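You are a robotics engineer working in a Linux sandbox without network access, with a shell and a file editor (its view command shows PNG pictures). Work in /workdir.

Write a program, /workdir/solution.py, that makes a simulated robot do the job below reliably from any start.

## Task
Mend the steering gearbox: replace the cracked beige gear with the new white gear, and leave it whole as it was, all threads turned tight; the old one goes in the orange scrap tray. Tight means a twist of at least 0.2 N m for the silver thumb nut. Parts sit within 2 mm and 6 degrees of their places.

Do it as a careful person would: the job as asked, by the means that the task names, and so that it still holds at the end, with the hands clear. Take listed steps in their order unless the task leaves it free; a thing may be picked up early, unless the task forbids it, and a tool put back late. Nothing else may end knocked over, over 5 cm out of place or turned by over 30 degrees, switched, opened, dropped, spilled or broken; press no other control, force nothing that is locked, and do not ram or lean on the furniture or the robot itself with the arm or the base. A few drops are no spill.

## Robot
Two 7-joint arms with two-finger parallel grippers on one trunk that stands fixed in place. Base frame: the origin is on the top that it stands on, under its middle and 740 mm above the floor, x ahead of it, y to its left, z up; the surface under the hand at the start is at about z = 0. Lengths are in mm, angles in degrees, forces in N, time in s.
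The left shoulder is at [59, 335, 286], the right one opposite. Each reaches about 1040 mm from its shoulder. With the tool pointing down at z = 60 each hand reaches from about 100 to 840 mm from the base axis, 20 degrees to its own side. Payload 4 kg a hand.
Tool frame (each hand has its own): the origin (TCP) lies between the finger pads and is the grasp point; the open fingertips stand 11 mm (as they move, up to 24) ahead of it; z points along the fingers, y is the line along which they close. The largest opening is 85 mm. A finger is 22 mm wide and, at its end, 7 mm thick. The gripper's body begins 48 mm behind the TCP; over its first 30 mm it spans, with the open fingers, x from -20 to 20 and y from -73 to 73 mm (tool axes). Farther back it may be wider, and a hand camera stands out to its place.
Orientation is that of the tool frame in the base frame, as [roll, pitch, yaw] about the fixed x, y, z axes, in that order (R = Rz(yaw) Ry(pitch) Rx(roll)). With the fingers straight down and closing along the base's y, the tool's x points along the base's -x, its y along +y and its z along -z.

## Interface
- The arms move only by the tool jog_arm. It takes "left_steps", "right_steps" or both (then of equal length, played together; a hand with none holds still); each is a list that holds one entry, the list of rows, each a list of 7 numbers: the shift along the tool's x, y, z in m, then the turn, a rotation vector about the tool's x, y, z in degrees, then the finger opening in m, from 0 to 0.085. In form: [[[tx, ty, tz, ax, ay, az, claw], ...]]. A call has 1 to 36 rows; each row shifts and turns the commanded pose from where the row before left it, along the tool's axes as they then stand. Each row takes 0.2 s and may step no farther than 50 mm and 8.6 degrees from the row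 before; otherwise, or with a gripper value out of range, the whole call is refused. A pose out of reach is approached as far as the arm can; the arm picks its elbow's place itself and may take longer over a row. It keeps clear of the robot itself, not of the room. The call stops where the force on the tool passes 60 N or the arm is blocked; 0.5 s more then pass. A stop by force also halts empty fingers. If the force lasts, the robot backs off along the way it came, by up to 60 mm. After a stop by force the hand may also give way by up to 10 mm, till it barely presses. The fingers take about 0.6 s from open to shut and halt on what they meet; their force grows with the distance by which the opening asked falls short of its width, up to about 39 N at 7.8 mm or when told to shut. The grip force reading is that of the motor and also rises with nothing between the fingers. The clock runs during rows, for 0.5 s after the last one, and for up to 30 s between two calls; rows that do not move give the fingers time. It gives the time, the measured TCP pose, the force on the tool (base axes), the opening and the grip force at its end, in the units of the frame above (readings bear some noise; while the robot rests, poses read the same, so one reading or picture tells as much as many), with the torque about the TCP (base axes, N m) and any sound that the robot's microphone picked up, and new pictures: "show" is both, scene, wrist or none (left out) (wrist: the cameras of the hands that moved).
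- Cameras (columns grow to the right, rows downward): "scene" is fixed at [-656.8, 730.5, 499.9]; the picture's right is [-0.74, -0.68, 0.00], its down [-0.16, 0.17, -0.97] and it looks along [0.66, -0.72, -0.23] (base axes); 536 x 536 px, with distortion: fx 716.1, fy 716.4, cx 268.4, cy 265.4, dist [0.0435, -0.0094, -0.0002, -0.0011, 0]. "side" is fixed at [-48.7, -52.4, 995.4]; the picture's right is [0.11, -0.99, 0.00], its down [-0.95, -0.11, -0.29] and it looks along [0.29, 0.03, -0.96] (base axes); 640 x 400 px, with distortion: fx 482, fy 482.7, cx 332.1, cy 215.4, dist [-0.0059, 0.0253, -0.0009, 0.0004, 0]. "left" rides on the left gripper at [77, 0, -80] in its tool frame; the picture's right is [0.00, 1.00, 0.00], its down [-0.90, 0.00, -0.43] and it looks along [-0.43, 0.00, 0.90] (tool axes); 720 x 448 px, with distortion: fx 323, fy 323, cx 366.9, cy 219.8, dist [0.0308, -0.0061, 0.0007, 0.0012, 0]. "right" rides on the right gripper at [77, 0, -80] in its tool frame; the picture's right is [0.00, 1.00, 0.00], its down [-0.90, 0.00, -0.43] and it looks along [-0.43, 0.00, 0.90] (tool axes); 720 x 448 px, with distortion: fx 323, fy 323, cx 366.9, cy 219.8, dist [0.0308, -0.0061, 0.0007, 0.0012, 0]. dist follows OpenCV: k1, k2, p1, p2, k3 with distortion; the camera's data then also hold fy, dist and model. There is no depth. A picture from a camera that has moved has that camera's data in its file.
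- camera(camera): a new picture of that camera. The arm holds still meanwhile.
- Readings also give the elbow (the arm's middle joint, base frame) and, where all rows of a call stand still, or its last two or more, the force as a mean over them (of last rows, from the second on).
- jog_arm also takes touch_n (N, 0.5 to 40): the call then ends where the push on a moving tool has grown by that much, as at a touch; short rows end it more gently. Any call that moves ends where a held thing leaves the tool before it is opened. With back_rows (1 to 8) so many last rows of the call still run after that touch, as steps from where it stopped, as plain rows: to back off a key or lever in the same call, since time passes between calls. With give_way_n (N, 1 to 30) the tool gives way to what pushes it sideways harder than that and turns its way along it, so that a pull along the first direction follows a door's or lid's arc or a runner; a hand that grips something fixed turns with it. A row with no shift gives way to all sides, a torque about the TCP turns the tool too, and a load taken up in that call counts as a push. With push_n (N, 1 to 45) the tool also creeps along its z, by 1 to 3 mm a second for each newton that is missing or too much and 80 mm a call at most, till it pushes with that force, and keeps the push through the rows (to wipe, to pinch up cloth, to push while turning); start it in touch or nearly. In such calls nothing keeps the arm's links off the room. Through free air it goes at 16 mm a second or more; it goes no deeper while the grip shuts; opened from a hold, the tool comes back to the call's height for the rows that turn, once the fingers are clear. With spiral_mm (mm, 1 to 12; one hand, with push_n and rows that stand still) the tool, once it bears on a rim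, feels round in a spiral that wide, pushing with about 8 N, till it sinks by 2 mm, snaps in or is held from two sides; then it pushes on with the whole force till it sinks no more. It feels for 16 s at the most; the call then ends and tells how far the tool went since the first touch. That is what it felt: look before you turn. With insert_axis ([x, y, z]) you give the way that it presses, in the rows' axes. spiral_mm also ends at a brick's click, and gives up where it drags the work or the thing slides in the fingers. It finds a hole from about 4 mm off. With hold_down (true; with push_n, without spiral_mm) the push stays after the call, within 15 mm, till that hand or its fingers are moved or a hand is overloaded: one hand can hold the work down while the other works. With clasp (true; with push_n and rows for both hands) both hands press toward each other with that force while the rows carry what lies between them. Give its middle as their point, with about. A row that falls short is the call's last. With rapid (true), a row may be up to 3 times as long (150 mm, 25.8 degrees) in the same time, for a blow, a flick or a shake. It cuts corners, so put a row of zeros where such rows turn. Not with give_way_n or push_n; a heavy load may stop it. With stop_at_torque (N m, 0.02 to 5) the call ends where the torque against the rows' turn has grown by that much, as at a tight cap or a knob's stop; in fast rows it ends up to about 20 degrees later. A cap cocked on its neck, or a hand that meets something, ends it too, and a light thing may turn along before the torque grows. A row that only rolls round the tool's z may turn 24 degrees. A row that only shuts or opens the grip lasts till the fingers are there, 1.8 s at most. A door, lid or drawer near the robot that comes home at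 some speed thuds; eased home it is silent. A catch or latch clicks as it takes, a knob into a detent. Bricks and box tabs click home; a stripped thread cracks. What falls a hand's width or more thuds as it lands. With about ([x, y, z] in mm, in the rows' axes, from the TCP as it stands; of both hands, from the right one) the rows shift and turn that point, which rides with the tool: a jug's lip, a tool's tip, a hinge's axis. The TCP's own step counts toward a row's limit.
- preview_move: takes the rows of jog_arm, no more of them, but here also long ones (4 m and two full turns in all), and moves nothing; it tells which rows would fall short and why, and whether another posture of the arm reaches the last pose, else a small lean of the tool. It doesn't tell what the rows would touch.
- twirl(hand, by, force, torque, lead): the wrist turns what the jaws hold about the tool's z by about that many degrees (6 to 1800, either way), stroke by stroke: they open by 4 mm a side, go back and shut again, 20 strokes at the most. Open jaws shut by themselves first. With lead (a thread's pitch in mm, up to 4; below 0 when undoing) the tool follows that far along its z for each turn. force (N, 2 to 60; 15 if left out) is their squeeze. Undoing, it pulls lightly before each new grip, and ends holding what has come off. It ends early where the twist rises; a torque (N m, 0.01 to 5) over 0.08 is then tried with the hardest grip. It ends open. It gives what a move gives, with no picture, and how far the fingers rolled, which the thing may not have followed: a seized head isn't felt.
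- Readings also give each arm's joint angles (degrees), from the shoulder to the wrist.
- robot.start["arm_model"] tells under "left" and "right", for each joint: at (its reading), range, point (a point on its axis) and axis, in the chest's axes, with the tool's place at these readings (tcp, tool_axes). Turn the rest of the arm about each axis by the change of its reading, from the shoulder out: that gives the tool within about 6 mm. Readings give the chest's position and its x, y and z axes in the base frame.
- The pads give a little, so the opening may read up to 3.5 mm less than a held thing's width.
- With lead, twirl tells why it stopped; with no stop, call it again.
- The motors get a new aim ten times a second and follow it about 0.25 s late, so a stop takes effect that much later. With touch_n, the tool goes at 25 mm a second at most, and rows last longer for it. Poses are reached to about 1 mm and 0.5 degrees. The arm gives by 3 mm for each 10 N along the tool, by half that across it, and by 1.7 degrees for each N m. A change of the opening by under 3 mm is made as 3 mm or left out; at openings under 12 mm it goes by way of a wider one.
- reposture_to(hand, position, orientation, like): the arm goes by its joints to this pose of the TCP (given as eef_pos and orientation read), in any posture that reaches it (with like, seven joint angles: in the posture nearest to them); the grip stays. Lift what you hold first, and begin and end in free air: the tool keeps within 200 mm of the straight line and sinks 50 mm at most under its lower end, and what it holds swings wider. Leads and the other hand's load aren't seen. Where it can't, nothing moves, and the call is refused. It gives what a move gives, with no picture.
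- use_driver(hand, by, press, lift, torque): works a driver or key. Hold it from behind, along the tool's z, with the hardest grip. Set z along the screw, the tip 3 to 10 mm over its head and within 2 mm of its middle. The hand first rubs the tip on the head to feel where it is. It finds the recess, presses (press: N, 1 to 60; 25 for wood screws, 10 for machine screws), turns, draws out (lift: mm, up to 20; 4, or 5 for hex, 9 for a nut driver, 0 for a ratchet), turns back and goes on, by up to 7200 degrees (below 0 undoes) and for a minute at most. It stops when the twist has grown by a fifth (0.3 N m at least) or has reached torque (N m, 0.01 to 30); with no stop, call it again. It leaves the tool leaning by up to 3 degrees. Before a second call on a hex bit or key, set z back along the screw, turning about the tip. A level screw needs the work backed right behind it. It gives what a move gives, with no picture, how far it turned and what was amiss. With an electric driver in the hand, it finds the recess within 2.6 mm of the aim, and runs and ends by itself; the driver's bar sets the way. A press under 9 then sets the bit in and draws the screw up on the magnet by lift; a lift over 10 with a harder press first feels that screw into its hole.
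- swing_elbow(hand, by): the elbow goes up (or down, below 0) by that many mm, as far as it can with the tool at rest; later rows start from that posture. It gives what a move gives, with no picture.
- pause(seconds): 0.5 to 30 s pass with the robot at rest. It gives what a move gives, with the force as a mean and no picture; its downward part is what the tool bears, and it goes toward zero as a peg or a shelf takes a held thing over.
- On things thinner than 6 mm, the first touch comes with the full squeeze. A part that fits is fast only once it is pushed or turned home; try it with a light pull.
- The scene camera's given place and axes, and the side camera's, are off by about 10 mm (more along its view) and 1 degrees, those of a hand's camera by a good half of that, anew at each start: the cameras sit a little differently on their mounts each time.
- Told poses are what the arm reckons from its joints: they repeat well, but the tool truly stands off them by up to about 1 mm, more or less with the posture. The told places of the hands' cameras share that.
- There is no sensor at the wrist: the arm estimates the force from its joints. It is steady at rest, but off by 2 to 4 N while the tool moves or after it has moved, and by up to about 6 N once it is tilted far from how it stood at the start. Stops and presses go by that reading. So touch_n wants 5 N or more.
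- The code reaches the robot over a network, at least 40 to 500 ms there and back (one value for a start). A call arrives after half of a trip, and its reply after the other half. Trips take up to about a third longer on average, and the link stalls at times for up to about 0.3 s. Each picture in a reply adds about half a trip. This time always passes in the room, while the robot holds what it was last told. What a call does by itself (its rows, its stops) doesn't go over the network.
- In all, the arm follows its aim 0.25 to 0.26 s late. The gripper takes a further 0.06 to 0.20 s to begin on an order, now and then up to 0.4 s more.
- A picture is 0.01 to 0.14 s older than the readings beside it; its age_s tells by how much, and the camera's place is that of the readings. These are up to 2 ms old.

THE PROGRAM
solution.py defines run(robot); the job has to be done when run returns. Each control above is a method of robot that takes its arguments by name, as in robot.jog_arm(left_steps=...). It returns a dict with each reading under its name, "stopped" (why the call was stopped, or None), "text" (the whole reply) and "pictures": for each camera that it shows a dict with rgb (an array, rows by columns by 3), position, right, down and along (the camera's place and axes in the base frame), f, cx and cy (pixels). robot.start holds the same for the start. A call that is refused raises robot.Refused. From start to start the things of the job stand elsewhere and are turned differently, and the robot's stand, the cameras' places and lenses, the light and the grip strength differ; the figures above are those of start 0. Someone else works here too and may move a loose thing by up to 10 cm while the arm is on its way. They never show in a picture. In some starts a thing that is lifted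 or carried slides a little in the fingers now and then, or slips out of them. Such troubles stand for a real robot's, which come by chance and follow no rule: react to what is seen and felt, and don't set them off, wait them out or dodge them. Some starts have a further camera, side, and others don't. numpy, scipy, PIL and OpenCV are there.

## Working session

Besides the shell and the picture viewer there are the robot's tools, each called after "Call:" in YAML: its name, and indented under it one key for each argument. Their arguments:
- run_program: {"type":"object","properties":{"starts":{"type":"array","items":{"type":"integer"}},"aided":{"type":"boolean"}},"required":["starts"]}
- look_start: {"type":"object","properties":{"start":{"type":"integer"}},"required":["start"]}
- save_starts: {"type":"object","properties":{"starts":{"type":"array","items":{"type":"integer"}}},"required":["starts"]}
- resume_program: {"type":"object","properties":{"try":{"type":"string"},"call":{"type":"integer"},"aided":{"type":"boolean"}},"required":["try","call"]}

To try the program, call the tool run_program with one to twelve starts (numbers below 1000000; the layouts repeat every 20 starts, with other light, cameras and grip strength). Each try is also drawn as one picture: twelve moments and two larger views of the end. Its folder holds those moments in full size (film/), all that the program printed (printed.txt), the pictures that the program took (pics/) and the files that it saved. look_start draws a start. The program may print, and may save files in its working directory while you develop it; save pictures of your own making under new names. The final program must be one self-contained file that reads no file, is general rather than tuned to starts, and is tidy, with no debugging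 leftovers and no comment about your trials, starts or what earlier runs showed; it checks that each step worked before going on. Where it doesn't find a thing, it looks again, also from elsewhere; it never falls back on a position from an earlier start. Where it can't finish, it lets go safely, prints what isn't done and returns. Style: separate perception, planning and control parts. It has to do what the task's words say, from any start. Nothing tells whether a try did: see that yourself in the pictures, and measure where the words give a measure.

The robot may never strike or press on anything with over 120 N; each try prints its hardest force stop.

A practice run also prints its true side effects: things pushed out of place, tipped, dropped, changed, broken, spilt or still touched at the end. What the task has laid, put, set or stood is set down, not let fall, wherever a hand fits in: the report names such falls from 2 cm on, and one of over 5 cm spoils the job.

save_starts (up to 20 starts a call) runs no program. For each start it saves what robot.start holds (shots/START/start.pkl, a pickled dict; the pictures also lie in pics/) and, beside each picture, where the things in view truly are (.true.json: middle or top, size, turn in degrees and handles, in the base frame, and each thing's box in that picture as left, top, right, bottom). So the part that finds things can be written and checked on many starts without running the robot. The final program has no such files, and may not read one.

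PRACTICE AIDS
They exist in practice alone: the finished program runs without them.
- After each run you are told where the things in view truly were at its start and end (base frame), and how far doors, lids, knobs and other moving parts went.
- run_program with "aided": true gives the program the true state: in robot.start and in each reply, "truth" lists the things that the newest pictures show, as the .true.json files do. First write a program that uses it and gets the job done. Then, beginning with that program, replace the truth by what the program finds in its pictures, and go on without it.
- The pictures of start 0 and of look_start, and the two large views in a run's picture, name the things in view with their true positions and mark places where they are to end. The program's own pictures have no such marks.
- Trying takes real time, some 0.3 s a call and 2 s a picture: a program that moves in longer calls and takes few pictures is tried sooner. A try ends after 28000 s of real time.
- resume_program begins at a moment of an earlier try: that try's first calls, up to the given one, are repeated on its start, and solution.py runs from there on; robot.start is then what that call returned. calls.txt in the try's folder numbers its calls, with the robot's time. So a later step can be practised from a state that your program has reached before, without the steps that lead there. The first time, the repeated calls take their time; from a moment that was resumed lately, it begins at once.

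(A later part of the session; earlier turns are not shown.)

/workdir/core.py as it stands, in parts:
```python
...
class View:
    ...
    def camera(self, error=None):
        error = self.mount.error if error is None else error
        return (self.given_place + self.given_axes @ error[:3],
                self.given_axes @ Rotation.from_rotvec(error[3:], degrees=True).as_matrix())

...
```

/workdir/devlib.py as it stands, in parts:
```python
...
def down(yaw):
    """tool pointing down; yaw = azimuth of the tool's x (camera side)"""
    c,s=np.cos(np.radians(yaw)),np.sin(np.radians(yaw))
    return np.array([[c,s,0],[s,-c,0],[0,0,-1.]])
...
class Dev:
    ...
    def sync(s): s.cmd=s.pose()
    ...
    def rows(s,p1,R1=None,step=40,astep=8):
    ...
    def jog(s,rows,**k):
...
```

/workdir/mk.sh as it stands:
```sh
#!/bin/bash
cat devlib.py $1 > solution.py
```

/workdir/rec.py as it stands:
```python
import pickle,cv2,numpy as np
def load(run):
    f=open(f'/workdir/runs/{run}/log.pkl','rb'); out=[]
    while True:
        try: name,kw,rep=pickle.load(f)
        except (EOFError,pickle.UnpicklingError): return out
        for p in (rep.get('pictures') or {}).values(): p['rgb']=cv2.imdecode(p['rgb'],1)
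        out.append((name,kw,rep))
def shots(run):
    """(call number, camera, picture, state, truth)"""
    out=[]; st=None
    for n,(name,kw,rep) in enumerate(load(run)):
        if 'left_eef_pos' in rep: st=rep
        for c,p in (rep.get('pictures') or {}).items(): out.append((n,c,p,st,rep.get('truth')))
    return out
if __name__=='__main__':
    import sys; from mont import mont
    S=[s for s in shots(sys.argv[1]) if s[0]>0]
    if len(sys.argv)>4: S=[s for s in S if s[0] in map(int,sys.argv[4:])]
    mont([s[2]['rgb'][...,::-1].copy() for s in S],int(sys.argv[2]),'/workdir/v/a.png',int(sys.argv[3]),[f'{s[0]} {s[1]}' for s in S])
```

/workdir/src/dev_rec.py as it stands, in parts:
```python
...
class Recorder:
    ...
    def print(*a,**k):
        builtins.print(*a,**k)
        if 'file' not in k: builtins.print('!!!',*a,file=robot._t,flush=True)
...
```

```bash
cd /workdir && sed -n '50,90p' devlib.py; for r in 005_start0 006_start0; do echo == $r; tail -60 runs/$r/printed.txt | cut -c1-230; done
```

```text
        l=s.last;h=s.h
        o=l[h+'_orientation']; o=[round((o[0])%360-180,1),o[1],o[2]]
        print(f"{l['t']:.0f} {tag} -> p{l[h+'_eef_pos']} o{o} F{l[h+'_ft_force']} Tz{l[h+'_wrist_torque'][2]} w{l[h+'_gripper_width']} g{l[h+'_grip_force']} q{np.round(l[h+'_joint angles']).astype(int).tolist()} {l['stopped'] or ''} {l.get('sound') or ''}".replace(', ',','))
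    def shot(s,tag='',cam=None):
        cam=cam or s.h
        r=s.r.camera(camera=cam); pic=r['pictures'][cam]
        s.pics.append(dict(tag=tag,cam=cam,pic=pic,state={k:v for k,v in s.last.items() if k not in('pictures','text')},truth=r.get('truth')))
        pickle.dump(s.pics,open('pics.pkl','wb'))
        return r
    def truth(s,key,shot=True):
        tr=(s.shot(key) if shot else s.last).get('truth') or []
        out=[t for t in tr if any(k in t['name'] for k in key.split())]
        print('   TRUTH',[(t['name'].split()[-2],t['centre'],t.get('yaw',t.get('now')),t.get('tilt')) for t in out])
        return out
    def fine(s,p,yaw=None,tol=0.3,n=5):
        p=np.array(p,float); errs=[]
        R=None if yaw is None else down(yaw)
        s.jog(s.rows(p,R))
        for i in range(n):
            e=p-s.pose()[0]; errs.append(np.round(e[:2],1).tolist())
            if np.hypot(*e[:2])<tol: break
            e[2]=0; s.jog(s.rows(s.cmd[0]+e*0.8))
        print('   fine',p,errs, np.round(s.cmd[0]-p,1))
== 005_start0
   TRUTH [('beige', [200.0, 21.0, 66.0], -90.0, 2)]
478 move [200.   20.5 142. ] -> p[199.5,21.0,142.5] o[0.5,-0.3,-81.6] F[-0.7,-0.2,0.1] Tz-0.1 w25.7 g39.1 q[23,30,-58,119,34,49,-20]  
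   fine [200.    20.65 138.  ] [[0.9, -0.7], [0.1, -0.1]] [ 0.7 -0.5  0. ]
484 move [200.7  20.1  87.5] -> p[200.0,20.6,89.8] o[0.2,0.1,-82.1] F[-0.7,-0.2,1.6] Tz-0.03 w25.7 g39.3 q[30,35,-50,123,42,42,-26] stopped in row 17 (left hand): the force on the tool changed by as much as was asked; the commande
   TRUTH [('beige', [200.0, 21.0, 66.0], -90.0, 2), ('motor', [200.0, 58.0, 61.0], -0.3, None)]
485 grip 38 -> p[200.1,20.6,89.8] o[0.2,0.1,-82.1] F[-0.6,-0.8,1.0] Tz-0.03 w38.4 g0.1 q[30,35,-50,123,42,42,-26]  
487 move [200.   20.6 175. ] -> p[200.2,20.5,174.9] o[0.2,0.0,-82.1] F[-0.4,-0.7,-0.5] Tz0.01 w38.4 g0.0 q[20,26,-61,116,29,54,-15]  
490 move [400 480 175] -> p[399.0,480.5,172.2] o[-0.1,-0.2,-81.6] F[-1.2,-0.9,-0.1] Tz-0.01 w38.4 g0.1 q[-72,40,-75,110,44,65,61]  
   fine [400.  480.   33.5] [[1.5, 2.1], [0.3, -0.5], [0.3, -0.4], [0.3, -0.4], [0.3, -0.4]] [2.2 0.3 0. ]
498 grip 0 -> p[400.5,479.9,32.2] o[-0.1,-0.1,-81.6] F[-0.4,-1.2,3.4] Tz0.06 w25.7 g38.7 q[-61,52,-57,119,63,48,46]  
499 move [400 480 175] -> p[399.0,480.8,172.9] o[-0.1,-0.2,-81.6] F[0.5,0.2,0.1] Tz-0.16 w25.7 g38.3 q[-72,40,-75,110,43,65,61]  
503 move [200.  -16.7 175. ] -> p[199.9,-17.5,175.3] o[-0.1,-0.2,-81.7] F[-0.1,0.2,0.2] Tz-0.02 w25.7 g39.1 q[26,30,-59,110,31,57,-18]  
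   fine [200.  -16.7 138. ] [[-0.1, 0.2]] [0. 0. 0.]
507 move [200.  -16.7  97.5] -> p[200.0,-17.2,98.1] o[-0.1,-0.2,-81.7] F[-0.4,-0.3,0.8] Tz0.07 w25.7 g38.9 q[33,38,-51,116,41,46,-26]  
   TRUTH [('middle', [200.0, -17.0, 76.0], -90.0, 0), ('beige', [200.0, 21.0, 66.0], -90.0, 0)]
508 grip 38 -> p[200.0,-17.2,98.1] o[-0.1,-0.2,-81.7] F[-0.2,-0.5,0.3] Tz0.07 w38.4 g0.1 q[33,37,-51,116,41,46,-26]  
509 move [200.  -16.7 175. ] -> p[200.4,-16.9,175.1] o[-0.1,-0.4,-81.7] F[0.7,0.3,-0.5] Tz-0.11 w38.4 g0.1 q[26,30,-59,110,31,57,-18]  
513 move [330 480 175] -> p[329.5,479.2,173.0] o[-0.3,-0.2,-89.9] F[-1.6,-1.1,0.3] Tz-0.08 w30.5 g0.0 q[-86,44,-90,121,48,68,64]  
   fine [330. 480.  41.] [[1.3, -0.1], [0.6, 0.6], [-0.2, -0.3], [-0.2, -0.2]] [1.4 0.2 0. ]
518 grip 0 -> p[330.1,480.3,38.7] o[-0.3,-0.2,-89.9] F[-0.2,1.0,-0.1] Tz-0.07 w16.1 g39.1 q[-73,55,-68,130,72,54,46]  
519 move [330 480 175] -> p[329.0,480.5,173.4] o[-0.3,-0.2,-89.9] F[-1.1,0.0,-1.1] Tz-0.12 w16.1 g38.5 q[-86,43,-89,121,47,68,64]  
523 move [200. -54. 175.] -> p[200.2,-53.2,174.8] o[-0.3,0.0,-89.9] F[0.2,0.7,-0.5] Tz-0.02 w16.1 g38.7 q[31,34,-58,104,33,60,-12]  
   fine [200. -54. 146.] [[-0.1, -0.8], [-0.9, -0.3], [0.6, -0.2], [-0.2, 0.2]] [-0.3 -1.   0. ]
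528 move [199.7 -55.  115. ] -> p[200.1,-52.7,133.8] o[-0.3,0.1,-89.9] F[0.6,2.7,2.6] Tz-0.07 w16.1 g38.8 q[34,38,-54,107,37,55,-15] stopped in row 7 (left hand): the force on the tool changed by as much as was asked; the commande
   TRUTH [('middle', [200.0, -17.0, 76.0], -90.0, 0), ('output', [200.0, -54.0, 112.0], -90.0, 0)]
529 grip 30 -> p[200.0,-54.0,133.7] o[0.0,-0.3,-89.9] F[-0.4,0.2,0.0] Tz-0.02 w30.0 g0.0 q[34,37,-54,108,37,54,-15]  
530 move [200.1 -52.7 175. ] -> p[200.3,-53.9,175.5] o[-0.1,-0.3,-89.8] F[-0.8,-1.1,0.1] Tz-0.15 w30.0 g0.0 q[32,34,-57,104,32,60,-11]  
534 move [400 330 175] -> p[399.3,327.9,172.1] o[0.1,-0.4,-90.0] F[0.1,-0.2,1.1] Tz0.0 w43.9 g0.1 q[-50,32,-71,116,36,58,51]  
   fine [400.  330.   24.5] [[-0.1, 2.1], [-0.3, 0.5], [0.3, -0.1], [0.3, -0.2], [-0.3, 0.8]] [-0.1  2.5  0. ]
541 grip 0 -> p[399.2,330.4,24.1] o[0.4,-0.2,-90.0] F[-2.5,-0.7,5.5] Tz-0.01 w28.1 g38.9 q[-33,46,-47,126,62,36,30]  
542 move [400 330 175] -> p[399.1,328.6,172.7] o[0.2,-0.3,-89.9] F[0.3,-0.5,-1.5] Tz-0.05 w28.1 g38.6 q[-50,32,-71,116,36,58,51]  
545 move [200   0 175] -> p[199.4,-2.2,174.7] o[0.1,-0.3,-90.0] F[-0.2,1.0,-0.7] Tz0.04 w28.1 g38.8 q[24,29,-60,113,30,56,-9]  
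   fine [200.   0. 146.] [[0.8, 1.4], [-0.3, 0.4], [-0.2, 0.6], [0.4, -0.2], [0.4, -0.2]] [0.9 1.6 0. ]
552 move [200.9   1.6 114.5] -> p[200.5,0.0,116.4] o[0.2,-0.3,-90.0] F[-0.7,0.4,1.4] Tz-0.08 w28.1 g38.7 q[30,34,-52,118,37,46,-15] stopped in row 11 (left hand): the force on the tool changed by as much as was asked; the commande
   TRUTH [('output', [200.0, -54.0, 93.0], -90.0, 0), ('bridge', [201.0, -15.0, 96.0], -90.0, 0)]
554 grip 44 -> p[200.5,-0.1,116.4] o[0.2,-0.3,-90.0] F[-0.3,0.5,0.9] Tz0.03 w44.4 g0.1 q[30,34,-52,118,37,46,-15]  
555 move [200.5   0.  175. ] -> p[200.6,-0.4,174.9] o[0.2,-0.4,-90.0] F[0.4,-0.1,0.4] Tz-0.07 w44.4 g0.0 q[24,28,-59,113,29,55,-8]  
558 move [300 200 175] -> p[300.0,200.5,174.8] o[0.3,-0.4,-180.0] F[0.2,-0.3,1.1] Tz-0.07 w38.4 g0.1 q[-32,47,-99,126,49,72,89]  
   fine [300. 200.  31.] [[0.9, 0.4], [-0.3, -0.2], [-0.2, -0.1]] [ 0.5  0.2 -0. ]
562 grip 0 -> p[300.3,199.7,30.5] o[0.0,0.0,179.9] F[1.0,0.2,0.1] Tz-0.05 w24.5 g38.4 q[-18,59,-72,137,78,56,69]  
563 move [300 200 175] -> p[299.4,199.6,174.5] o[0.0,0.0,180.0] F[0.9,-0.1,-1.5] Tz-0.07 w24.5 g38.8 q[-32,46,-98,126,49,71,90]  
567 move [232  62 175] -> p[232.0,61.8,175.0] o[-0.1,0.0,-60.0] F[-0.3,-0.1,0.1] Tz-0.02 w24.5 g38.7 q[13,21,-55,119,22,51,-21]  
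   fine [232.  62. 150.] [[0.1, -0.6], [-0.2, 0.5], [-0.2, 0.4], [-0.2, 0.4], [0.6, -0.6]] [0.1 0.1 0. ]
574 move [232.1  62.1 130. ] -> p[232.3,61.5,136.6] o[0.0,0.0,-60.0] F[0.6,0.1,1.4] Tz0.08 w24.5 g39.2 q[19,25,-50,123,28,44,-27] stopped in row 9 (left hand): the force on the tool changed by as much as was asked; the commanded p
   TRUTH [('thumb', [299.0, 150.0, 8.0], -56.0, 0), ('thumb', [232.0, 62.0, 114.0], 63.0, 0), ('thumb', [350.0, 201.0, 8.0], -57.0, 0)]
578 pushturn -> p[231.8,61.9,136.2] o[0.0,0.0,160.2] F[-0.9,2.0,7.7] Tz0.0 w24.5 g38.8 q[5,47,-84,123,54,64,83]  
   TRUTH [('thumb', [299.0, 150.0, 8.0], -56.0, 0), ('thumb', [232.0, 62.0, 114.0], -77.0, 0), ('thumb', [350.0, 201.0, 8.0], -57.0, 0)]
580 grip 36 -> p[231.9,61.9,136.1] o[0.0,0.0,160.2] F[0.3,1.0,1.7] Tz-0.03 w36.5 g0.0 q[5,47,-84,123,54,64,83]  
582 roll -140 -> p[232.6,61.8,134.6] o[-0.1,0.0,-59.7] F[0.4,0.3,-0.1] Tz-0.1 w36.5 g0.0 q[68,17,14,125,-6,39,10]  
583 grip 0 -> p[232.2,61.6,134.5] o[0.0,0.0,-59.8] F[0.0,0.1,0.1] Tz-0.13 w24.7 g39.0 q[69,17,14,125,-6,39,10]  
587 pushturn -> p[231.6,62.0,134.1] o[0.4,0.0,160.3] F[-1.1,1.0,5.7] Tz0.12 w24.7 g38.6 q[37,19,-24,124,11,39,130]  
   TRUTH [('thumb', [299.0, 150.0, 8.0], -56.0, 0), ('thumb', [232.0, 62.0, 113.0], 143.0, 0), ('thumb', [350.0, 201.0, 8.0], -57.0, 0)]
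589 grip 36 -> p[231.6,62.0,134.1] o[0.5,-0.1,160.4] F[0.9,1.1,0.4] Tz0.11 w36.5 g0.1 q[37,19,-24,124,11,39,130]  
591 roll -140 -> p[232.2,61.7,131.2] o[0.0,-0.1,-60.1] F[-1.0,-0.2,-0.1] Tz-0.1 w36.5 g0.2 q[111,35,78,126,-44,54,53]  
592 grip 0 -> p[232.0,61.5,131.3] o[0.0,-0.1,-60.0] F[-2.1,-0.4,0.5] Tz-0.11 w24.7 g39.1 q[111,35,78,126,-44,54,53]  
597 pushturn -> p[231.4,62.1,131.3] o[0.0,-0.3,160.0] F[-2.9,0.7,6.8] Tz-0.02 w24.7 g38.7 q[81,18,30,125,-14,40,159]  
   TRUTH [('thumb', [299.0, 150.0, 8.0], -56.0, 0), ('thumb', [232.0, 62.0, 113.0], 3.0, 0), ('thumb', [350.0, 201.0, 8.0], -57.0, 0)]
598 grip 36 -> p[231.4,62.1,131.2] o[0.0,-0.2,160.0] F[0.9,0.2,0.4] Tz-0.01 w36.0 g0.0 q[81,18,30,125,-14,40,159]  
601 roll -140 -> p[232.6,62.4,129.1] o[0.1,-0.1,-59.7] F[0.0,0.8,-0.4] Tz0.0 w36.0 g0.0 q[113,42,86,127,-50,61,60]  
602 grip 0 -> p[232.1,62.0,129.1] o[0.0,-0.1,-59.8] F[-2.4,-1.3,0.6] Tz-0.04 w24.7 g38.8 q[113,42,86,127,-50,61,61]  
== 006_start0
left_gripper_width: 24.5
left_grip_force: 38.7
left_joint angles: [67.9, 17.6, 13.3, 125.5, -6.4, 37.3, 139.7]
left_elbow: [112.9, 213.1, 686.1]
right_eef_pos: [412.4, -203.1, 377.8]
right_orientation: [179.9, 0.1, -180.0]
right_ft_force: [0.1, -2.1, -1.4]
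right_mean force: [0.09, -1.98, -1.34]
right_wrist_torque: [0.4, 0.08, 0.05]
right_gripper_width: 85.2
right_grip_force: 0.1
right_joint angles: [-28.0, 17.5, -65.2, 83.1, 15.8, 89.3, 143.7]
right_elbow: [162.9, -395.0, 688.9]
left joints allow a turn about the tool's z of: [130.0, -280.0]
chest position: [-0.0, 0.0, 285.8]
chest axes: [[1.0, 0.0, 0.0], [0.0, 1.0, 0.0], [0.0, 0.0, 1.0]]
692 grip 36 -> p[231.6,62.1,126.8] o[-0.2,-0.1,170.0] F[0.2,0.6,0.5] Tz-0.06 w36.5 g0.0 q[68,18,13,125,-6,38,140]  
   TRUTH [('thumb', [299.0, 150.0, 8.0], -56.0, 0), ('thumb', [232.0, 62.0, 108.0], 27.0, 0), ('thumb', [350.0, 201.0, 8.0], -57.0, 0)]
693 move [232  62 175] -> p[232.2,61.2,172.9] o[0.0,0.0,169.9] F[-0.1,0.3,0.7] Tz-0.07 w36.5 g0.0 q[68,12,13,121,-4,47,137]  
694 move [300 150 175] -> p[300.9,149.7,172.5] o[0.2,-0.2,179.5] F[0.0,-0.1,-0.3] Tz-0.06 w36.5 g0.0 q[53,10,19,124,-5,46,150]  
   fine [300. 150.  31.] [[-0.5, 0.6], [0.4, -0.1], [0.3, 0.0], [-0.5, 0.7], [-0.6, -0.6]] [-0.7  0.5 -0. ]
700 grip 0 -> p[299.6,150.1,28.7] o[0.0,-0.1,-180.0] F[-0.4,0.6,0.5] Tz-0.15 w24.5 g38.8 q[41,32,6,134,-12,15,156]  
702 move [300 150 175] -> p[299.8,149.5,172.8] o[0.0,-0.1,-180.0] F[0.2,-0.1,0.0] Tz-0.1 w24.5 g38.1 q[46,10,10,124,-3,46,146]  
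706 move [168  62 175] -> p[168.5,62.0,172.4] o[-0.2,-0.1,-60.3] F[0.5,0.8,0.2] Tz0.07 w24.5 g38.3 q[81,9,15,126,-3,46,-3]  
708 roll -120 -> p[168.3,61.3,173.2] o[0.0,-0.2,59.7] F[0.2,0.7,-0.6] Tz-0.06 w24.5 g39.5 q[133,37,98,127,-41,66,-73]  
   fine [168.  62. 150.] [[-0.6, 0.2], [0.2, -0.3], [-0.1, 0.0]] [-0.3 -0.1  0. ]
712 move [167.7  61.9 130. ] -> p[167.8,61.4,134.7] o[0.0,-0.1,59.6] F[-0.8,0.5,1.3] Tz0.0 w24.5 g38.8 q[128,40,90,131,-47,60,-68] stopped in row 8 (left hand): the force on the tool changed by as much as was asked; the commanded 
   TRUTH [('thumb', [168.0, 62.0, 114.0], -177.0, 0), ('thumb', [232.0, 62.0, 108.0], 27.0, 0), ('thumb', [350.0, 201.0, 8.0], -57.0, 0)]
720 pushturn -> p[168.5,61.7,134.1] o[0.0,0.0,159.7] F[0.3,2.6,5.7] Tz0.03 w24.5 g39.1 q[77,14,11,130,-4,37,138]  
721 grip 34 -> p[168.5,61.7,134.0] o[-0.1,0.0,159.5] F[0.8,1.5,0.3] Tz0.01 w34.3 g0.1 q[77,14,11,130,-4,37,138]  
725 roll -260 -> p[168.4,61.6,132.5] o[-0.2,-0.1,60.0] F[0.0,0.8,1.6] Tz0.0 w34.3 g0.1 q[128,45,95,131,-51,65,-64]  
   TRUTH [('thumb', [168.0, 62.0, 113.0], -77.0, 0), ('thumb', [232.0, 62.0, 108.0], 27.0, 0), ('thumb', [350.0, 201.0, 8.0], -57.0, 0)]
733 stroke -> p[168.2,61.3,134.4] o[-0.1,-0.1,59.8] F[0.2,0.4,0.3] Tz-0.09 w34.3 g0.1 q[128,43,93,131,-50,63,-65]  
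742 stroke -> p[168.5,62.3,132.0] o[-0.1,0.0,59.8] F[-0.1,0.9,-0.7] Tz-0.03 w33.6 g0.1 q[127,39,89,131,-48,59,-69]  
750 stroke -> p[168.2,61.6,132.6] o[-0.1,0.0,59.9] F[0.1,0.8,-0.1] Tz0.01 w34.3 g0.0 q[127,35,85,131,-45,55,-73]  
758 stroke -> p[167.7,61.1,132.8] o[-0.2,0.0,60.2] F[0.3,1.1,0.0] Tz0.03 w34.3 g0.1 q[128,40,91,131,-48,60,-68]  
766 stroke -> p[168.1,61.7,131.8] o[0.0,-0.1,60.1] F[-0.2,1.1,0.1] Tz-0.09 w34.3 g0.2 q[127,39,89,131,-48,59,-69]  
775 stroke -> p[168.3,61.8,129.7] o[-0.1,0.0,60.1] F[-0.2,0.8,-0.7] Tz-0.14 w34.3 g0.0 q[127,38,88,131,-47,57,-70]  
784 stroke -> p[168.2,61.8,130.5] o[0.0,0.2,60.2] F[0.2,0.0,-0.9] Tz-0.05 w34.3 g0.1 q[126,37,86,131,-46,56,-71]  
786 stroke -> p[168.9,61.8,129.8] o[0.2,-0.1,-5.9] F[-0.3,-0.7,0.6] Tz-0.25 w24.5 g39.4 q[98,16,37,130,-16,38,-44] stopped in row 5 (left hand): the torque grew by the amount asked; the commanded pose is now the measured one 
   TRUTH [('thumb', [168.0, 62.0, 108.0], 161.0, 0), ('thumb', [232.0, 62.0, 108.0], 27.0, 0), ('thumb', [350.0, 201.0, 8.0], -57.0, 0)]
788 grip 0 -> p[168.9,61.8,129.8] o[0.2,-0.1,-5.6] F[0.2,0.0,0.7] Tz-0.15 w24.5 g38.7 q[98,16,37,130,-16,38,-44]  
789 roll 3 -> p[168.9,61.8,129.8] o[0.2,-0.2,-8.1] F[0.3,0.7,0.5] Tz-0.03 w24.5 g39.2 q[98,16,37,130,-15,38,-42]  
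790 roll 3 -> p[169.0,61.7,129.8] o[0.2,-0.2,-11.1] F[-0.2,-0.3,0.3] Tz0.17 w24.5 g38.5 q[97,16,36,130,-15,38,-40]  
791 roll 3 -> p[169.0,61.6,129.8] o[0.2,-0.2,-14.2] F[-0.7,1.7,4.6] Tz0.21 w24.5 g38.6 q[97,16,35,130,-14,38,-37]  
792 roll 3 -> p[169.1,61.5,129.8] o[0.3,-0.2,-16.9] F[-0.5,-0.2,0.2] Tz0.33 w24.5 g38.7 q[96,16,34,130,-14,37,-35]  
   TRUTH [('thumb', [168.0, 62.0, 108.0], 153.0, 0), ('thumb', [232.0, 62.0, 108.0], 27.0, 0), ('thumb', [350.0, 201.0, 8.0], -57.0, 0)]
793 grip 36 -> p[169.1,61.5,129.8] o[0.3,-0.2,-17.5] F[-1.0,-0.4,0.2] Tz0.05 w36.5 g0.0 q[96,16,34,130,-14,37,-34]  
796 move [168  62 128] -> p[167.6,61.8,128.4] o[0.1,0.4,-89.8] F[-0.8,0.2,0.1] Tz0.02 w36.5 g0.0 q[82,15,16,130,-6,36,29]  
: [0.26, 0.2, 0.09]
right_gripper_width: 85.2
right_grip_force: 0.0
right_joint angles: [-28.0, 17.5, -65.2, 83.1, 15.8, 89.3, 143.7]
right_elbow: [163.0, -394.9, 688.9]
chest position: [-0.0, 0.0, 285.8]
chest axes: [[1.0, 0.0, 0.0], [0.0, 1.0, 0.0], [0.0, 0.0, 1.0]]
fingers rolled: 90.0
strokes: 2
804 twirl -> p[168.9,62.1,127.5] o[-0.3,0.1,-179.9] F[-0.3,-0.4,0.1] Tz-0.1 w37.2 g0.0 q[46,17,-27,129,13,37,98]  
   TRUTH [('thumb', [168.0, 62.0, 108.0], 147.0, 0), ('thumb', [232.0, 62.0, 108.0], 27.0, 0), ('thumb', [350.0, 201.0, 8.0], -57.0, 0)]
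```

```bash
cd /workdir && cat > e6.py <<'EOF'
def run(robot):
    d=Dev(robot,'right'); d.claw=0
    def T(): return d.last['right_wrist_torque'][2]
    def yaw():
        tr=robot.camera(camera='right').get('truth') or []
        return [t.get('yaw') for t in tr if 'thumb' in t['name'] and t['centre'][2]>100]
    def roll(a,step,still=0,**k):
        n=int(np.ceil(abs(a)/step)); y0=d.yaw(); t0=T()
        d.jog([[0,0,0,0,0,a/n,d.claw/1000]]*n+[[0,0,0,0,0,0,d.claw/1000]]*still,**k)
        y=d.last['right_orientation'][2]
        return f"roll {a}/{step} {k} turned {(y0-y+180)%360-180:.1f} T {t0}->{T()} {'STOP' if d.last['stopped'] else ''}"
    def grip(w):
        t0=T(); d.claw=w; d.jog([[0,0,0,0,0,0,w/1000]]); return f"grip {w} dT {T()-t0:.2f}"
    def back():
        a=(d.yaw()-193+180)%360-180
        roll(a,20); d.jog(d.rows([199.7,-94.3,127.5],down(193)))
    print('start',yaw())
    print(roll(30,3),grip(35),yaw())
    for step in (3,1.5,6):
        for i in range(3):
            back(); print(grip(0),roll(18,step),grip(35),yaw())
    for tq in (0.15,0.2,0.25,0.3,0.35,0.4,0.5):
        back(); print(grip(0),roll(30,2,stop_at_torque=tq),grip(35),yaw())
    # loosen a little and see how the twist builds up
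    back(); roll(60,20); grip(0); print('loosen',roll(-50,5),grip(35),yaw())
    for i in range(14):
        grip(0); print(roll(5,2.5),grip(35),yaw())
    for tq in (0.25,0.3,0.6):
        back(); d.last=robot.twirl(hand='right',by=30,torque=tq,lead=1.0); d.sync(); d.claw=37
        print('twirl',tq,d.last['stopped'],{k:v for k,v in d.last.items() if not k.startswith(('left','right','chest','text','pict','truth'))},yaw())
EOF
./mk.sh e6.py
```

```text
(no output)
```

Call:
resume_program:
  try: "008_start0"
  call: 471
  aided: true

```text
start 0: the program ran to its end; ended at 1064 s after 175 calls; force stops 0; side effects: none; picture: runs/009_start0/film.png
truly, at the start (base frame, mm): new white gear middle [186.0, 266.0, 10.0], turned 3.0 degrees; blue middle gear middle [200.0, -17.0, 76.0], turned -90.0 degrees; red output gear middle [200.0, -54.0, 93.0], turned -90.0 degrees; silver bridge plate middle [200.0, -15.0, 96.0], turned -90.0 degrees; silver thumb nut middle [168.0, 62.0, 108.0], turned -90.0 degrees; silver thumb nut middle [232.0, 62.0, 108.0], turned -90.0 degrees; silver thumb nut middle [200.0, -94.0, 108.0], turned -90.0 degrees; cracked beige gear middle [200.0, 21.0, 66.0], turned -90.0 degrees; scrap top [200.0, -290.0, 4.0], turned -90.0 degrees; gearbox leaflet middle [451.0, -83.0, 133.0], turned -82.0 degrees; motor pinion middle [200.0, 58.0, 61.0], turned to 0.0 degrees (shut 0.0, open 360.0); orange scrap tray middle [200.0, -290.0, 15.0], turned -90.0 degrees
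truly, at the end (base frame, mm): new white gear middle [200.0, 21.0, 66.0], turned 63.0 degrees; blue middle gear middle [200.0, -16.0, 76.0], turned -88.0 degrees; red output gear middle [200.0, -54.0, 93.0], turned -88.0 degrees; silver bridge plate middle [200.0, -15.0, 96.0], turned -90.0 degrees; silver thumb nut middle [140.0, 180.0, 8.0], turned 8.0 degrees; silver thumb nut middle [260.0, 179.0, 8.0], turned 23.0 degrees; silver thumb nut middle [200.0, -94.0, 108.0], turned 109.0 degrees; cracked beige gear middle [200.0, -291.0, 14.0], turned -83.0 degrees; scrap top [200.0, -290.0, 4.0], turned -90.0 degrees; motor pinion middle [200.0, 58.0, 61.0], turned to 0.0 degrees (shut 0.0, open 360.0); orange scrap tray middle [200.0, -290.0, 15.0], turned -90.0 degrees; gearbox leaflet middle [451.0, -83.0, 133.0], turned -82.0 degrees
truly, parts that move: motor pinion turns from 0 (shut) to 360 (open) degrees: 0 at the start, 0 to 0 on the way, 0 at the end
ip 35 dT -0.24 [115.0]
grip 0 dT -0.07 roll 18/1.5 {} turned 17.5 T -0.02->0.24  grip 35 dT -0.24 [115.0]
grip 0 dT -0.01 roll 18/6 {} turned 17.7 T 0.04->0.27  grip 35 dT -0.18 [115.0]
grip 0 dT -0.03 roll 18/6 {} turned 17.5 T 0.1->0.34  grip 35 dT -0.22 [114.0]
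grip 0 dT 0.01 roll 18/6 {} turned 17.5 T 0.03->0.19  grip 35 dT -0.18 [114.0]
grip 0 dT -0.02 roll 30/2 {'stop_at_torque': 0.15} turned 0.6 T 0.08->-0.05 STOP grip 35 dT 0.15 [114.0]
grip 0 dT -0.06 roll 30/2 {'stop_at_torque': 0.2} turned 0.8 T 0.01->-0.02 STOP grip 35 dT 0.17 [114.0]
grip 0 dT 0.09 roll 30/2 {'stop_at_torque': 0.25} turned 1.2 T 0.27->-0.02 STOP grip 35 dT 0.17 [115.0]
grip 0 dT -0.06 roll 30/2 {'stop_at_torque': 0.3} turned 28.8 T 0.07->0.25  grip 35 dT -0.19 [113.0]
grip 0 dT -0.10 roll 30/2 {'stop_at_torque': 0.35} turned 7.2 T 0.05->0.0 STOP grip 35 dT 0.10 [113.0]
grip 0 dT -0.02 roll 30/2 {'stop_at_torque': 0.4} turned 7.5 T 0.04->-0.02 STOP grip 35 dT 0.12 [112.0]
grip 0 dT -0.06 roll 30/2 {'stop_at_torque': 0.5} turned 28.9 T 0.02->0.5  grip 35 dT -0.40 [111.0]
loosen roll -50/5 {} turned -50.1 T -0.03->-0.05  grip 35 dT 0.20 [112.0]
roll 5/2.5 {} turned 4.0 T 0.16->0.4  grip 35 dT -0.25 [111.0]
roll 5/2.5 {} turned 4.3 T 0.16->0.3  grip 35 dT -0.20 [111.0]
roll 5/2.5 {} turned 4.1 T 0.11->0.38  grip 35 dT -0.32 [111.0]
roll 5/2.5 {} turned 4.0 T 0.12->0.44  grip 35 dT -0.34 [111.0]
roll 5/2.5 {} turned 4.4 T 0.09->0.31  grip 35 dT -0.22 [111.0]
roll 5/2.5 {} turned 4.3 T -0.07->0.31  grip 35 dT -0.24 [110.0]
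roll 5/2.5 {} turned 4.2 T 0.08->0.21  grip 35 dT -0.16 [110.0]
roll 5/2.5 {} turned 4.5 T 0.07->0.27  grip 35 dT -0.22 [110.0]
roll 5/2.5 {} turned 3.9 T 0.13->0.42  grip 35 dT -0.32 [110.0]
roll 5/2.5 {} turned 4.3 T 0.06->0.4  grip 35 dT -0.33 [110.0]
roll 5/2.5 {} turned 4.1 T 0.11->0.33  grip 35 dT -0.22 [110.0]
roll 5/2.5 {} turned 4.1 T 0.15->0.27  grip 35 dT -0.21 [110.0]
roll 5/2.5 {} turned 4.0 T 0.09->0.35  grip 35 dT -0.23 [109.0]
roll 5/2.5 {} turned 4.0 T 0.16->0.43  grip 35 dT -0.33 [109.0]
twirl 0.25 the twist at the wrist rose to the torque asked for {'stopped': 'the twist at the wrist rose to the torque asked for', 't': 1043.3, 'fingers rolled': 2.0, 'strokes': 2} [109.0]
twirl 0.3 the twist at the wrist rose to the torque asked for {'stopped': 'the twist at the wrist rose to the torque asked for', 't': 1056.5, 'fingers rolled': 2.0, 'strokes': 2} [109.0]
twirl 0.6 None {'stopped': None, 't': 1064.2, 'fingers rolled': 30.0, 'strokes': 1} [109.0]
```

```bash
cd /workdir; head -12 runs/009_start0/printed.txt; python3 - <<'EOF'
import rec
L=rec.load('008_start0')
print(L[467][2]['text'][-900:])
EOF
```

```text
start [126.0]
roll 30/3 {} turned 29.4 T 0.17->0.41  grip 35 dT -0.22 [119.0]
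grip 0 dT -0.11 roll 18/3 {} turned 17.4 T -0.03->0.46  grip 35 dT -0.35 [118.0]
grip 0 dT -0.03 roll 18/3 {} turned 17.4 T 0.12->0.34  grip 35 dT -0.25 [118.0]
grip 0 dT 0.04 roll 18/3 {} turned 17.5 T 0.18->0.43  grip 35 dT -0.25 [117.0]
grip 0 dT -0.06 roll 18/1.5 {} turned 17.4 T 0.08->0.4  grip 35 dT -0.27 [116.0]
grip 0 dT 0.03 roll 18/1.5 {} turned 17.5 T 0.15->0.4  grip 35 dT -0.24 [115.0]
grip 0 dT -0.07 roll 18/1.5 {} turned 17.5 T -0.02->0.24  grip 35 dT -0.24 [115.0]
grip 0 dT -0.01 roll 18/6 {} turned 17.7 T 0.04->0.27  grip 35 dT -0.18 [115.0]
grip 0 dT -0.03 roll 18/6 {} turned 17.5 T 0.1->0.34  grip 35 dT -0.22 [114.0]
grip 0 dT 0.01 roll 18/6 {} turned 17.5 T 0.03->0.19  grip 35 dT -0.18 [114.0]
grip 0 dT -0.02 roll 30/2 {'stop_at_torque': 0.15} turned 0.6 T 0.08->-0.05 STOP grip 35 dT 0.15 [114.0]
t: 870.7
left_eef_pos: [-100.4, 716.7, 339.2]
left_orientation: [179.9, -0.2, 112.1]
left_ft_force: [0.7, 0.3, -1.1]
left_mean force: [0.7, 0.32, -1.13]
left_wrist_torque: [-0.13, 0.14, -0.13]
left_gripper_width: 38.4
left_grip_force: 0.1
left_joint angles: [-72.5, 19.6, 57.6, 84.8, -16.7, 84.5, 18.0]
left_elbow: [95.9, 472.1, 680.0]
right_eef_pos: [200.2, -94.1, 127.6]
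right_orientation: [179.9, 0.0, -166.6]
right_ft_force: [1.2, -1.2, -0.2]
right_mean force: [1.13, -1.36, -0.37]
right_wrist_torque: [0.31, 0.26, 0.12]
right_gripper_width: 24.7
right_grip_force: 39.0
right_joint angles: [3.3, 46.6, -87.9, 130.7, 55.3, 61.9, 69.0]
right_elbow: [361.0, -324.1, 580.1]
right joints allow a turn about the tool's z of: [360.0, -140.0]
chest position: [-0.0, 0.0, 285.8]
chest axes: [[1.0, 0.0, 0.0], [0.0, 1.0, 0.0], [0.0, 0.0, 1.0]]
```

```bash
cd /workdir && python3 - <<'EOF'
import rec,numpy as np
for r in ('008_start0','008_start1','008_start18'):
    L=rec.load(r)
    for h in('left','right'):
        g=[x[2][h+'_grip_force'] for x in L if h+'_grip_force' in x[2] and x[2][h+'_grip_force']>20]
        print(r,h,np.median(g) if g else None)
    print(len(L),sum(x[0]=='camera' for x in L),sum(x[0]=='pause' for x in L),L[-1][2].get('t'))
EOF
grep -h "torque grew" runs/008_start18/trace.txt | cut -c1-150 | head -30; grep -n "twists\|pull" runs/008_start18/trace.txt | cut -c1-120; ls -la --time-style=full-iso runs/008_start0 runs/008_start3 | cut -c20-
```

```text
008_start0 left 38.95
008_start0 right 38.8
1565 62 730 2163.8
008_start1 left 53.7
008_start1 right 53.75
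470 56 0 1033.0
008_start18 left None
008_start18 right 41.8
1495 70 614 2296.3
#522 1002 r n12 {'stop_at_torque': 0.3} p[299.5,-394.1,127.3] o[0.2,0.0,75.3] F[-2.7,1.5,0.4] Tz0.04 w24.3 q[-72,30,-76,135,43,46,40] stopped in row 3
#588 1078 r n10 {'stop_at_torque': 0.3} p[298.3,-396.0,126.5] o[-0.2,0.2,60.3] F[-0.1,-0.7,2.9] Tz-0.06 w24.3 q[-70,27,-72,135,40,43,30] stopped in ro
#656 1158 r n10 {'stop_at_torque': 0.3} p[298.9,-395.6,126.6] o[-0.2,0.3,71.9] F[-3.0,1.2,0.7] Tz-0.05 w24.9 q[-72,31,-77,135,44,47,35] stopped in row
#721 1235 r n10 {'stop_at_torque': 0.3} p[299.0,-395.2,126.5] o[-0.1,0.0,71.2] F[-1.1,0.2,3.2] Tz-0.04 w24.9 q[-73,35,-81,135,48,50,30] stopped in row
#787 1315 r n10 {'stop_at_torque': 0.3} p[298.8,-394.1,126.1] o[0.0,-0.1,-22.2] F[0.1,1.6,2.1] Tz0.04 w24.9 q[-61,19,-56,135,27,37,-37] stopped in row
#920 1543 r n12 {'stop_at_torque': 0.3} p[331.3,-238.1,127.3] o[0.1,-0.3,127.1] F[-0.4,0.9,2.9] Tz-0.1 w24.9 q[-126,-20,-130,129,-24,40,140] stopped i
#994 1649 r n12 {'stop_at_torque': 0.3} p[331.2,-238.5,126.1] o[0.0,0.1,150.8] F[1.7,2.2,2.6] Tz-0.02 w24.9 q[-137,-17,-145,130,-16,37,155] stopped in
#1059 1725 r n10 {'stop_at_torque': 0.3} p[331.5,-238.4,126.5] o[-0.1,-0.2,81.5] F[-0.5,-0.9,2.0] Tz-0.19 w24.3 q[-120,-23,-121,129,-31,42,102] stoppe
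#1124 1801 r n10 {'stop_at_torque': 0.3} p[331.6,-238.2,125.4] o[0.0,0.2,105.2] F[-1.7,2.2,0.2] Tz-0.09 w24.3 q[-127,-20,-131,129,-24,39,118] stopped 
#1213 1963 r n12 {'stop_at_torque': 0.3} p[267.3,-237.8,127.2] o[0.0,-0.1,112.4] F[0.4,2.8,2.6] Tz-0.1 w24.3 q[-106,-17,-114,138,-25,38,124] stopped i
#1278 2040 r n10 {'stop_at_torque': 0.3} p[267.4,-238.1,127.0] o[-0.1,0.2,113.3] F[-0.2,0.4,0.8] Tz0.04 w24.3 q[-119,-12,-131,139,-16,34,114] stopped 
#1344 2117 r n10 {'stop_at_torque': 0.3} p[267.6,-238.5,126.6] o[0.1,0.2,108.7] F[-0.6,1.1,2.1] Tz-0.12 w24.3 q[-118,-12,-129,138,-17,35,110] stopped 
#1413 2197 r n10 {'stop_at_torque': 0.3} p[267.6,-238.2,126.6] o[0.1,0.0,106.9] F[-0.5,1.9,2.8] Tz-0.06 w24.3 q[-118,-12,-129,139,-17,35,109] stopped 
103:    pull -0.1 3.5
168:    pull 1.0 3.6
232:    pull -0.3 3.5
536:    pull 9.7 0.0
593:    twists -0.1827792322623872 [ 0.01  0.05  0.09  0.13  0.07  0.02  0.04 -0.1  -0.04 -0.04 -0.02]
612:    twists -0.3327748689724857 [ 0.08 -0.09 -0.14 -0.    0.06  0.12  0.09 -0.02  0.01 -0.01  0.05]
628:    twists -0.44999224306429664 [ 0.01 -0.04 -0.16 -0.06  0.1   0.1   0.01  0.03 -0.08 -0.11  0.01]
645:    twists -0.5663898586924848 [ 0.11  0.18  0.02 -0.03 -0.01 -0.01  0.05  0.08 -0.01  0.04 -0.  ]
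664:    twists -0.9338796774065473 [0.02 0.11 0.08 0.04 0.09 0.17 0.11 0.34 0.21 0.16]
695:    pull 8.0 0.0
755:    twists -0.13472707037035495 [-0.02 -0.05 -0.13  0.02 -0.03 -0.12 -0.02 -0.06  0.01  0.04  0.23]
780:    twists -1.6141681210981103 [-0.06 -0.12 -0.15 -0.13 -0.24 -0.16 -0.12 -0.19 -0.12 -0.18 -0.24]
796:    twists -1.7988937370133924 [-0.05  0.09 -0.15 -0.19 -0.13 -0.08 -0.02 -0.19 -0.29 -0.21 -0.13]
804:    twists -1.8372241614867915 [ 0.26  0.33 -0.04]
835:    pull 10.5 0.0
890:    twists -0.19500824184562338 [ 0.09 -0.07  0.08 -0.16  0.02 -0.02 -0.01  0.13 -0.04  0.24  0.17]
907:    twists -0.3061164440716942 [ 0.03  0.14  0.14  0.1  -0.09  0.05  0.04  0.05  0.06  0.1   0.01]
927:    twists -0.430282141107553 [ 0.08  0.15 -0.06  0.04  0.05 -0.03  0.06  0.23  0.08  0.06  0.14]
945:    twists -0.5580662214191252 [ 0.17  0.16  0.16  0.12  0.06 -0.08  0.15  0.19  0.15  0.26  0.23]


 agent     4096 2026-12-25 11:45:43.472492313 +0000 .
 agent     4096 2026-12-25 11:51:46.156476025 +0000 ..
 agent    31153 1970-01-01 00:00:00.000000000 +0000 calls.txt
 agent     4096 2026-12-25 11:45:43.328492320 +0000 film
 agent  1053597 1970-01-01 00:00:00.000000000 +0000 film.png
 agent 29926229 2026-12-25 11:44:06.793990652 +0000 log.pkl
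 agent     4096 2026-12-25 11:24:00.674826414 +0000 pics
 agent       23 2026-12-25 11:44:06.793990652 +0000 printed.txt
 agent    76842 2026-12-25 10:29:33.492100614 +0000 solution.py
 agent   100856 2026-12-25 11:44:06.793990652 +0000 trace.txt



 agent    4096 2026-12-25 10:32:35.516689371 +0000 .
 agent    4096 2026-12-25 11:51:46.156476025 +0000 ..
 agent     874 1970-01-01 00:00:00.000000000 +0000 calls.txt
 agent    4096 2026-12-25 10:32:35.504689372 +0000 film
 agent 1045281 1970-01-01 00:00:00.000000000 +0000 film.png
 agent 9713265 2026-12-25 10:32:23.453066937 +0000 log.pkl
 agent    4096 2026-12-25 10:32:15.503537982 +0000 pics
 agent    1925 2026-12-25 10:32:24.140689882 +0000 printed.txt
 agent   76842 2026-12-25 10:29:35.852663844 +0000 solution.py
 agent    6213 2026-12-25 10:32:24.140689882 +0000 trace.txt
```

```bash
cd /workdir && for r in 008_start0 008_start3 008_start1 008_start18 009_start0 007_start3 007_start9 007_start11 007_start18; do echo $r $(stat -c '%y' runs/$r/solution.py | cut -c12-19) $(stat -c '%y' runs/$r/printed.txt | cut -c12-19) $(ls -tr --time-style=full-iso -l runs/$r/pics | sed -n '2p;$p' | cut -c30- | awk '{print $3}' | cut -c1-8); done; nproc; python3 - <<'EOF'
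import rec,numpy as np,collections
for r in ('008_start0',):
    L=rec.load(r); t=0; acc=collections.Counter(); cnt=collections.Counter()
    for n,k,rep in L[1:]:
        if 't' not in rep: print(n,list(rep)); continue
        if n=='jog_arm':
            rows=(k.get('left_steps') or k.get('right_steps'))[0]; a=np.abs(np.array(rows))
            if 'touch_n' in k: key='touch'
            elif 'push_n' in k: key='push'
            elif len(rows)==1 and a[0,:6].max()==0: key='grip'
            elif len(rows)==1: key='settle'
            elif a[:,3:5].max()==0 and a[:,:2].max()==0 and a[:,5].max()>0: key='roll' if len(rows)>3 else 'smallroll'
            else: key='move'
        else: key=n
        acc[key]+=rep['t']-t; cnt[key]+=1; t=rep['t']
    for k in acc: print(k,cnt[k],round(acc[k]))
EOF
```

```text
008_start0 10:29:33 11:44:06 00:00:00 00:00:00
008_start3 10:29:35 10:32:24 00:00:00 00:00:00
008_start1 10:29:35 10:53:34 00:00:00 00:00:00
008_start18 10:29:36 11:45:26 00:00:00 00:00:00
009_start0 11:51:46 12:23:04 00:00:00 00:00:00
007_start3 10:00:19 10:02:15 00:00:00 00:00:00
007_start9 10:00:17 10:01:48 00:00:00 00:00:00
007_start11 10:00:19 10:02:03 00:00:00 00:00:00
007_start18 10:00:18 10:02:15 00:00:00 00:00:00
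2
camera ['stopped', 'text', 'taken', 'truth', 'pictures']
camera ['stopped', 'text', 'taken', 'truth', 'pictures']
camera ['stopped', 'text', 'taken', 'truth', 'pictures']
camera ['stopped', 'text', 'taken', 'truth', 'pictures']
camera ['stopped', 'text', 'taken', 'truth', 'pictures']
camera ['stopped', 'text', 'taken', 'truth', 'pictures']
camera ['stopped', 'text', 'taken', 'truth', 'pictures']
camera ['stopped', 'text', 'taken', 'truth', 'pictures']
camera ['stopped', 'text', 'taken', 'truth', 'pictures']
camera ['stopped', 'text', 'taken', 'truth', 'pictures']
camera ['stopped', 'text', 'taken', 'truth', 'pictures']
camera ['stopped', 'text', 'taken', 'truth', 'pictures']
camera ['stopped', 'text', 'taken', 'truth', 'pictures']
camera ['stopped', 'text', 'taken', 'truth', 'pictures']
camera ['stopped', 'text', 'taken', 'truth', 'pictures']
camera ['stopped', 'text', 'taken', 'truth', 'pictures']
camera ['stopped', 'text', 'taken', 'truth', 'pictures']
camera ['stopped', 'text', 'taken', 'truth', 'pictures']
camera ['stopped', 'text', 'taken', 'truth', 'pictures']
camera ['stopped', 'text', 'taken', 'truth', 'pictures']
camera ['stopped', 'text', 'taken', 'truth', 'pictures']
camera ['stopped', 'text', 'taken', 'truth', 'pictures']
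camera ['stopped', 'text', 'taken', 'truth', 'pictures']
camera ['stopped', 'text', 'taken', 'truth', 'pictures']
camera ['stopped', 'text', 'taken', 'truth', 'pictures']
camera ['stopped', 'text', 'taken', 'truth', 'pictures']
camera ['stopped', 'text', 'taken', 'truth', 'pictures']
camera ['stopped', 'text', 'taken', 'truth', 'pictures']
camera ['stopped', 'text', 'taken', 'truth', 'pictures']
camera ['stopped', 'text', 'taken', 'truth', 'pictures']
camera ['stopped', 'text', 'taken', 'truth', 'pictures']
camera ['stopped', 'text', 'taken', 'truth', 'pictures']
camera ['stopped', 'text', 'taken', 'truth', 'pictures']
camera ['stopped', 'text', 'taken', 'truth', 'pictures']
camera ['stopped', 'text', 'taken', 'truth', 'pictures']
camera ['stopped', 'text', 'taken', 'truth', 'pictures']
camera ['stopped', 'text', 'taken', 'truth', 'pictures']
camera ['stopped', 'text', 'taken', 'truth', 'pictures']
camera ['stopped', 'text', 'taken', 'truth', 'pictures']
camera ['stopped', 'text', 'taken', 'truth', 'pictures']
camera ['stopped', 'text', 'taken', 'truth', 'pictures']
camera ['stopped', 'text', 'taken', 'truth', 'pictures']
camera ['stopped', 'text', 'taken', 'truth', 'pictures']
camera ['stopped', 'text', 'taken', 'truth', 'pictures']
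camera ['stopped', 'text', 'taken', 'truth', 'pictures']
camera ['stopped', 'text', 'taken', 'truth', 'pictures']
camera ['stopped', 'text', 'taken', 'truth', 'pictures']
camera ['stopped', 'text', 'taken', 'truth', 'pictures']
camera ['stopped', 'text', 'taken', 'truth', 'pictures']
camera ['stopped', 'text', 'taken', 'truth', 'pictures']
camera ['stopped', 'text', 'taken', 'truth', 'pictures']
camera ['stopped', 'text', 'taken', 'truth', 'pictures']
camera ['stopped', 'text', 'taken', 'truth', 'pictures']
camera ['stopped', 'text', 'taken', 'truth', 'pictures']
camera ['stopped', 'text', 'taken', 'truth', 'pictures']
camera ['stopped', 'text', 'taken', 'truth', 'pictures']
camera ['stopped', 'text', 'taken', 'truth', 'pictures']
camera ['stopped', 'text', 'taken', 'truth', 'pictures']
camera ['stopped', 'text', 'taken', 'truth', 'pictures']
camera ['stopped', 'text', 'taken', 'truth', 'pictures']
camera ['stopped', 'text', 'taken', 'truth', 'pictures']
camera ['stopped', 'text', 'taken', 'truth', 'pictures']
move 116 363
reposture_to 2 14
settle 232 189
grip 100 112
touch 28 48
smallroll 165 169
roll 126 477
push 3 22
pause 730 770
```

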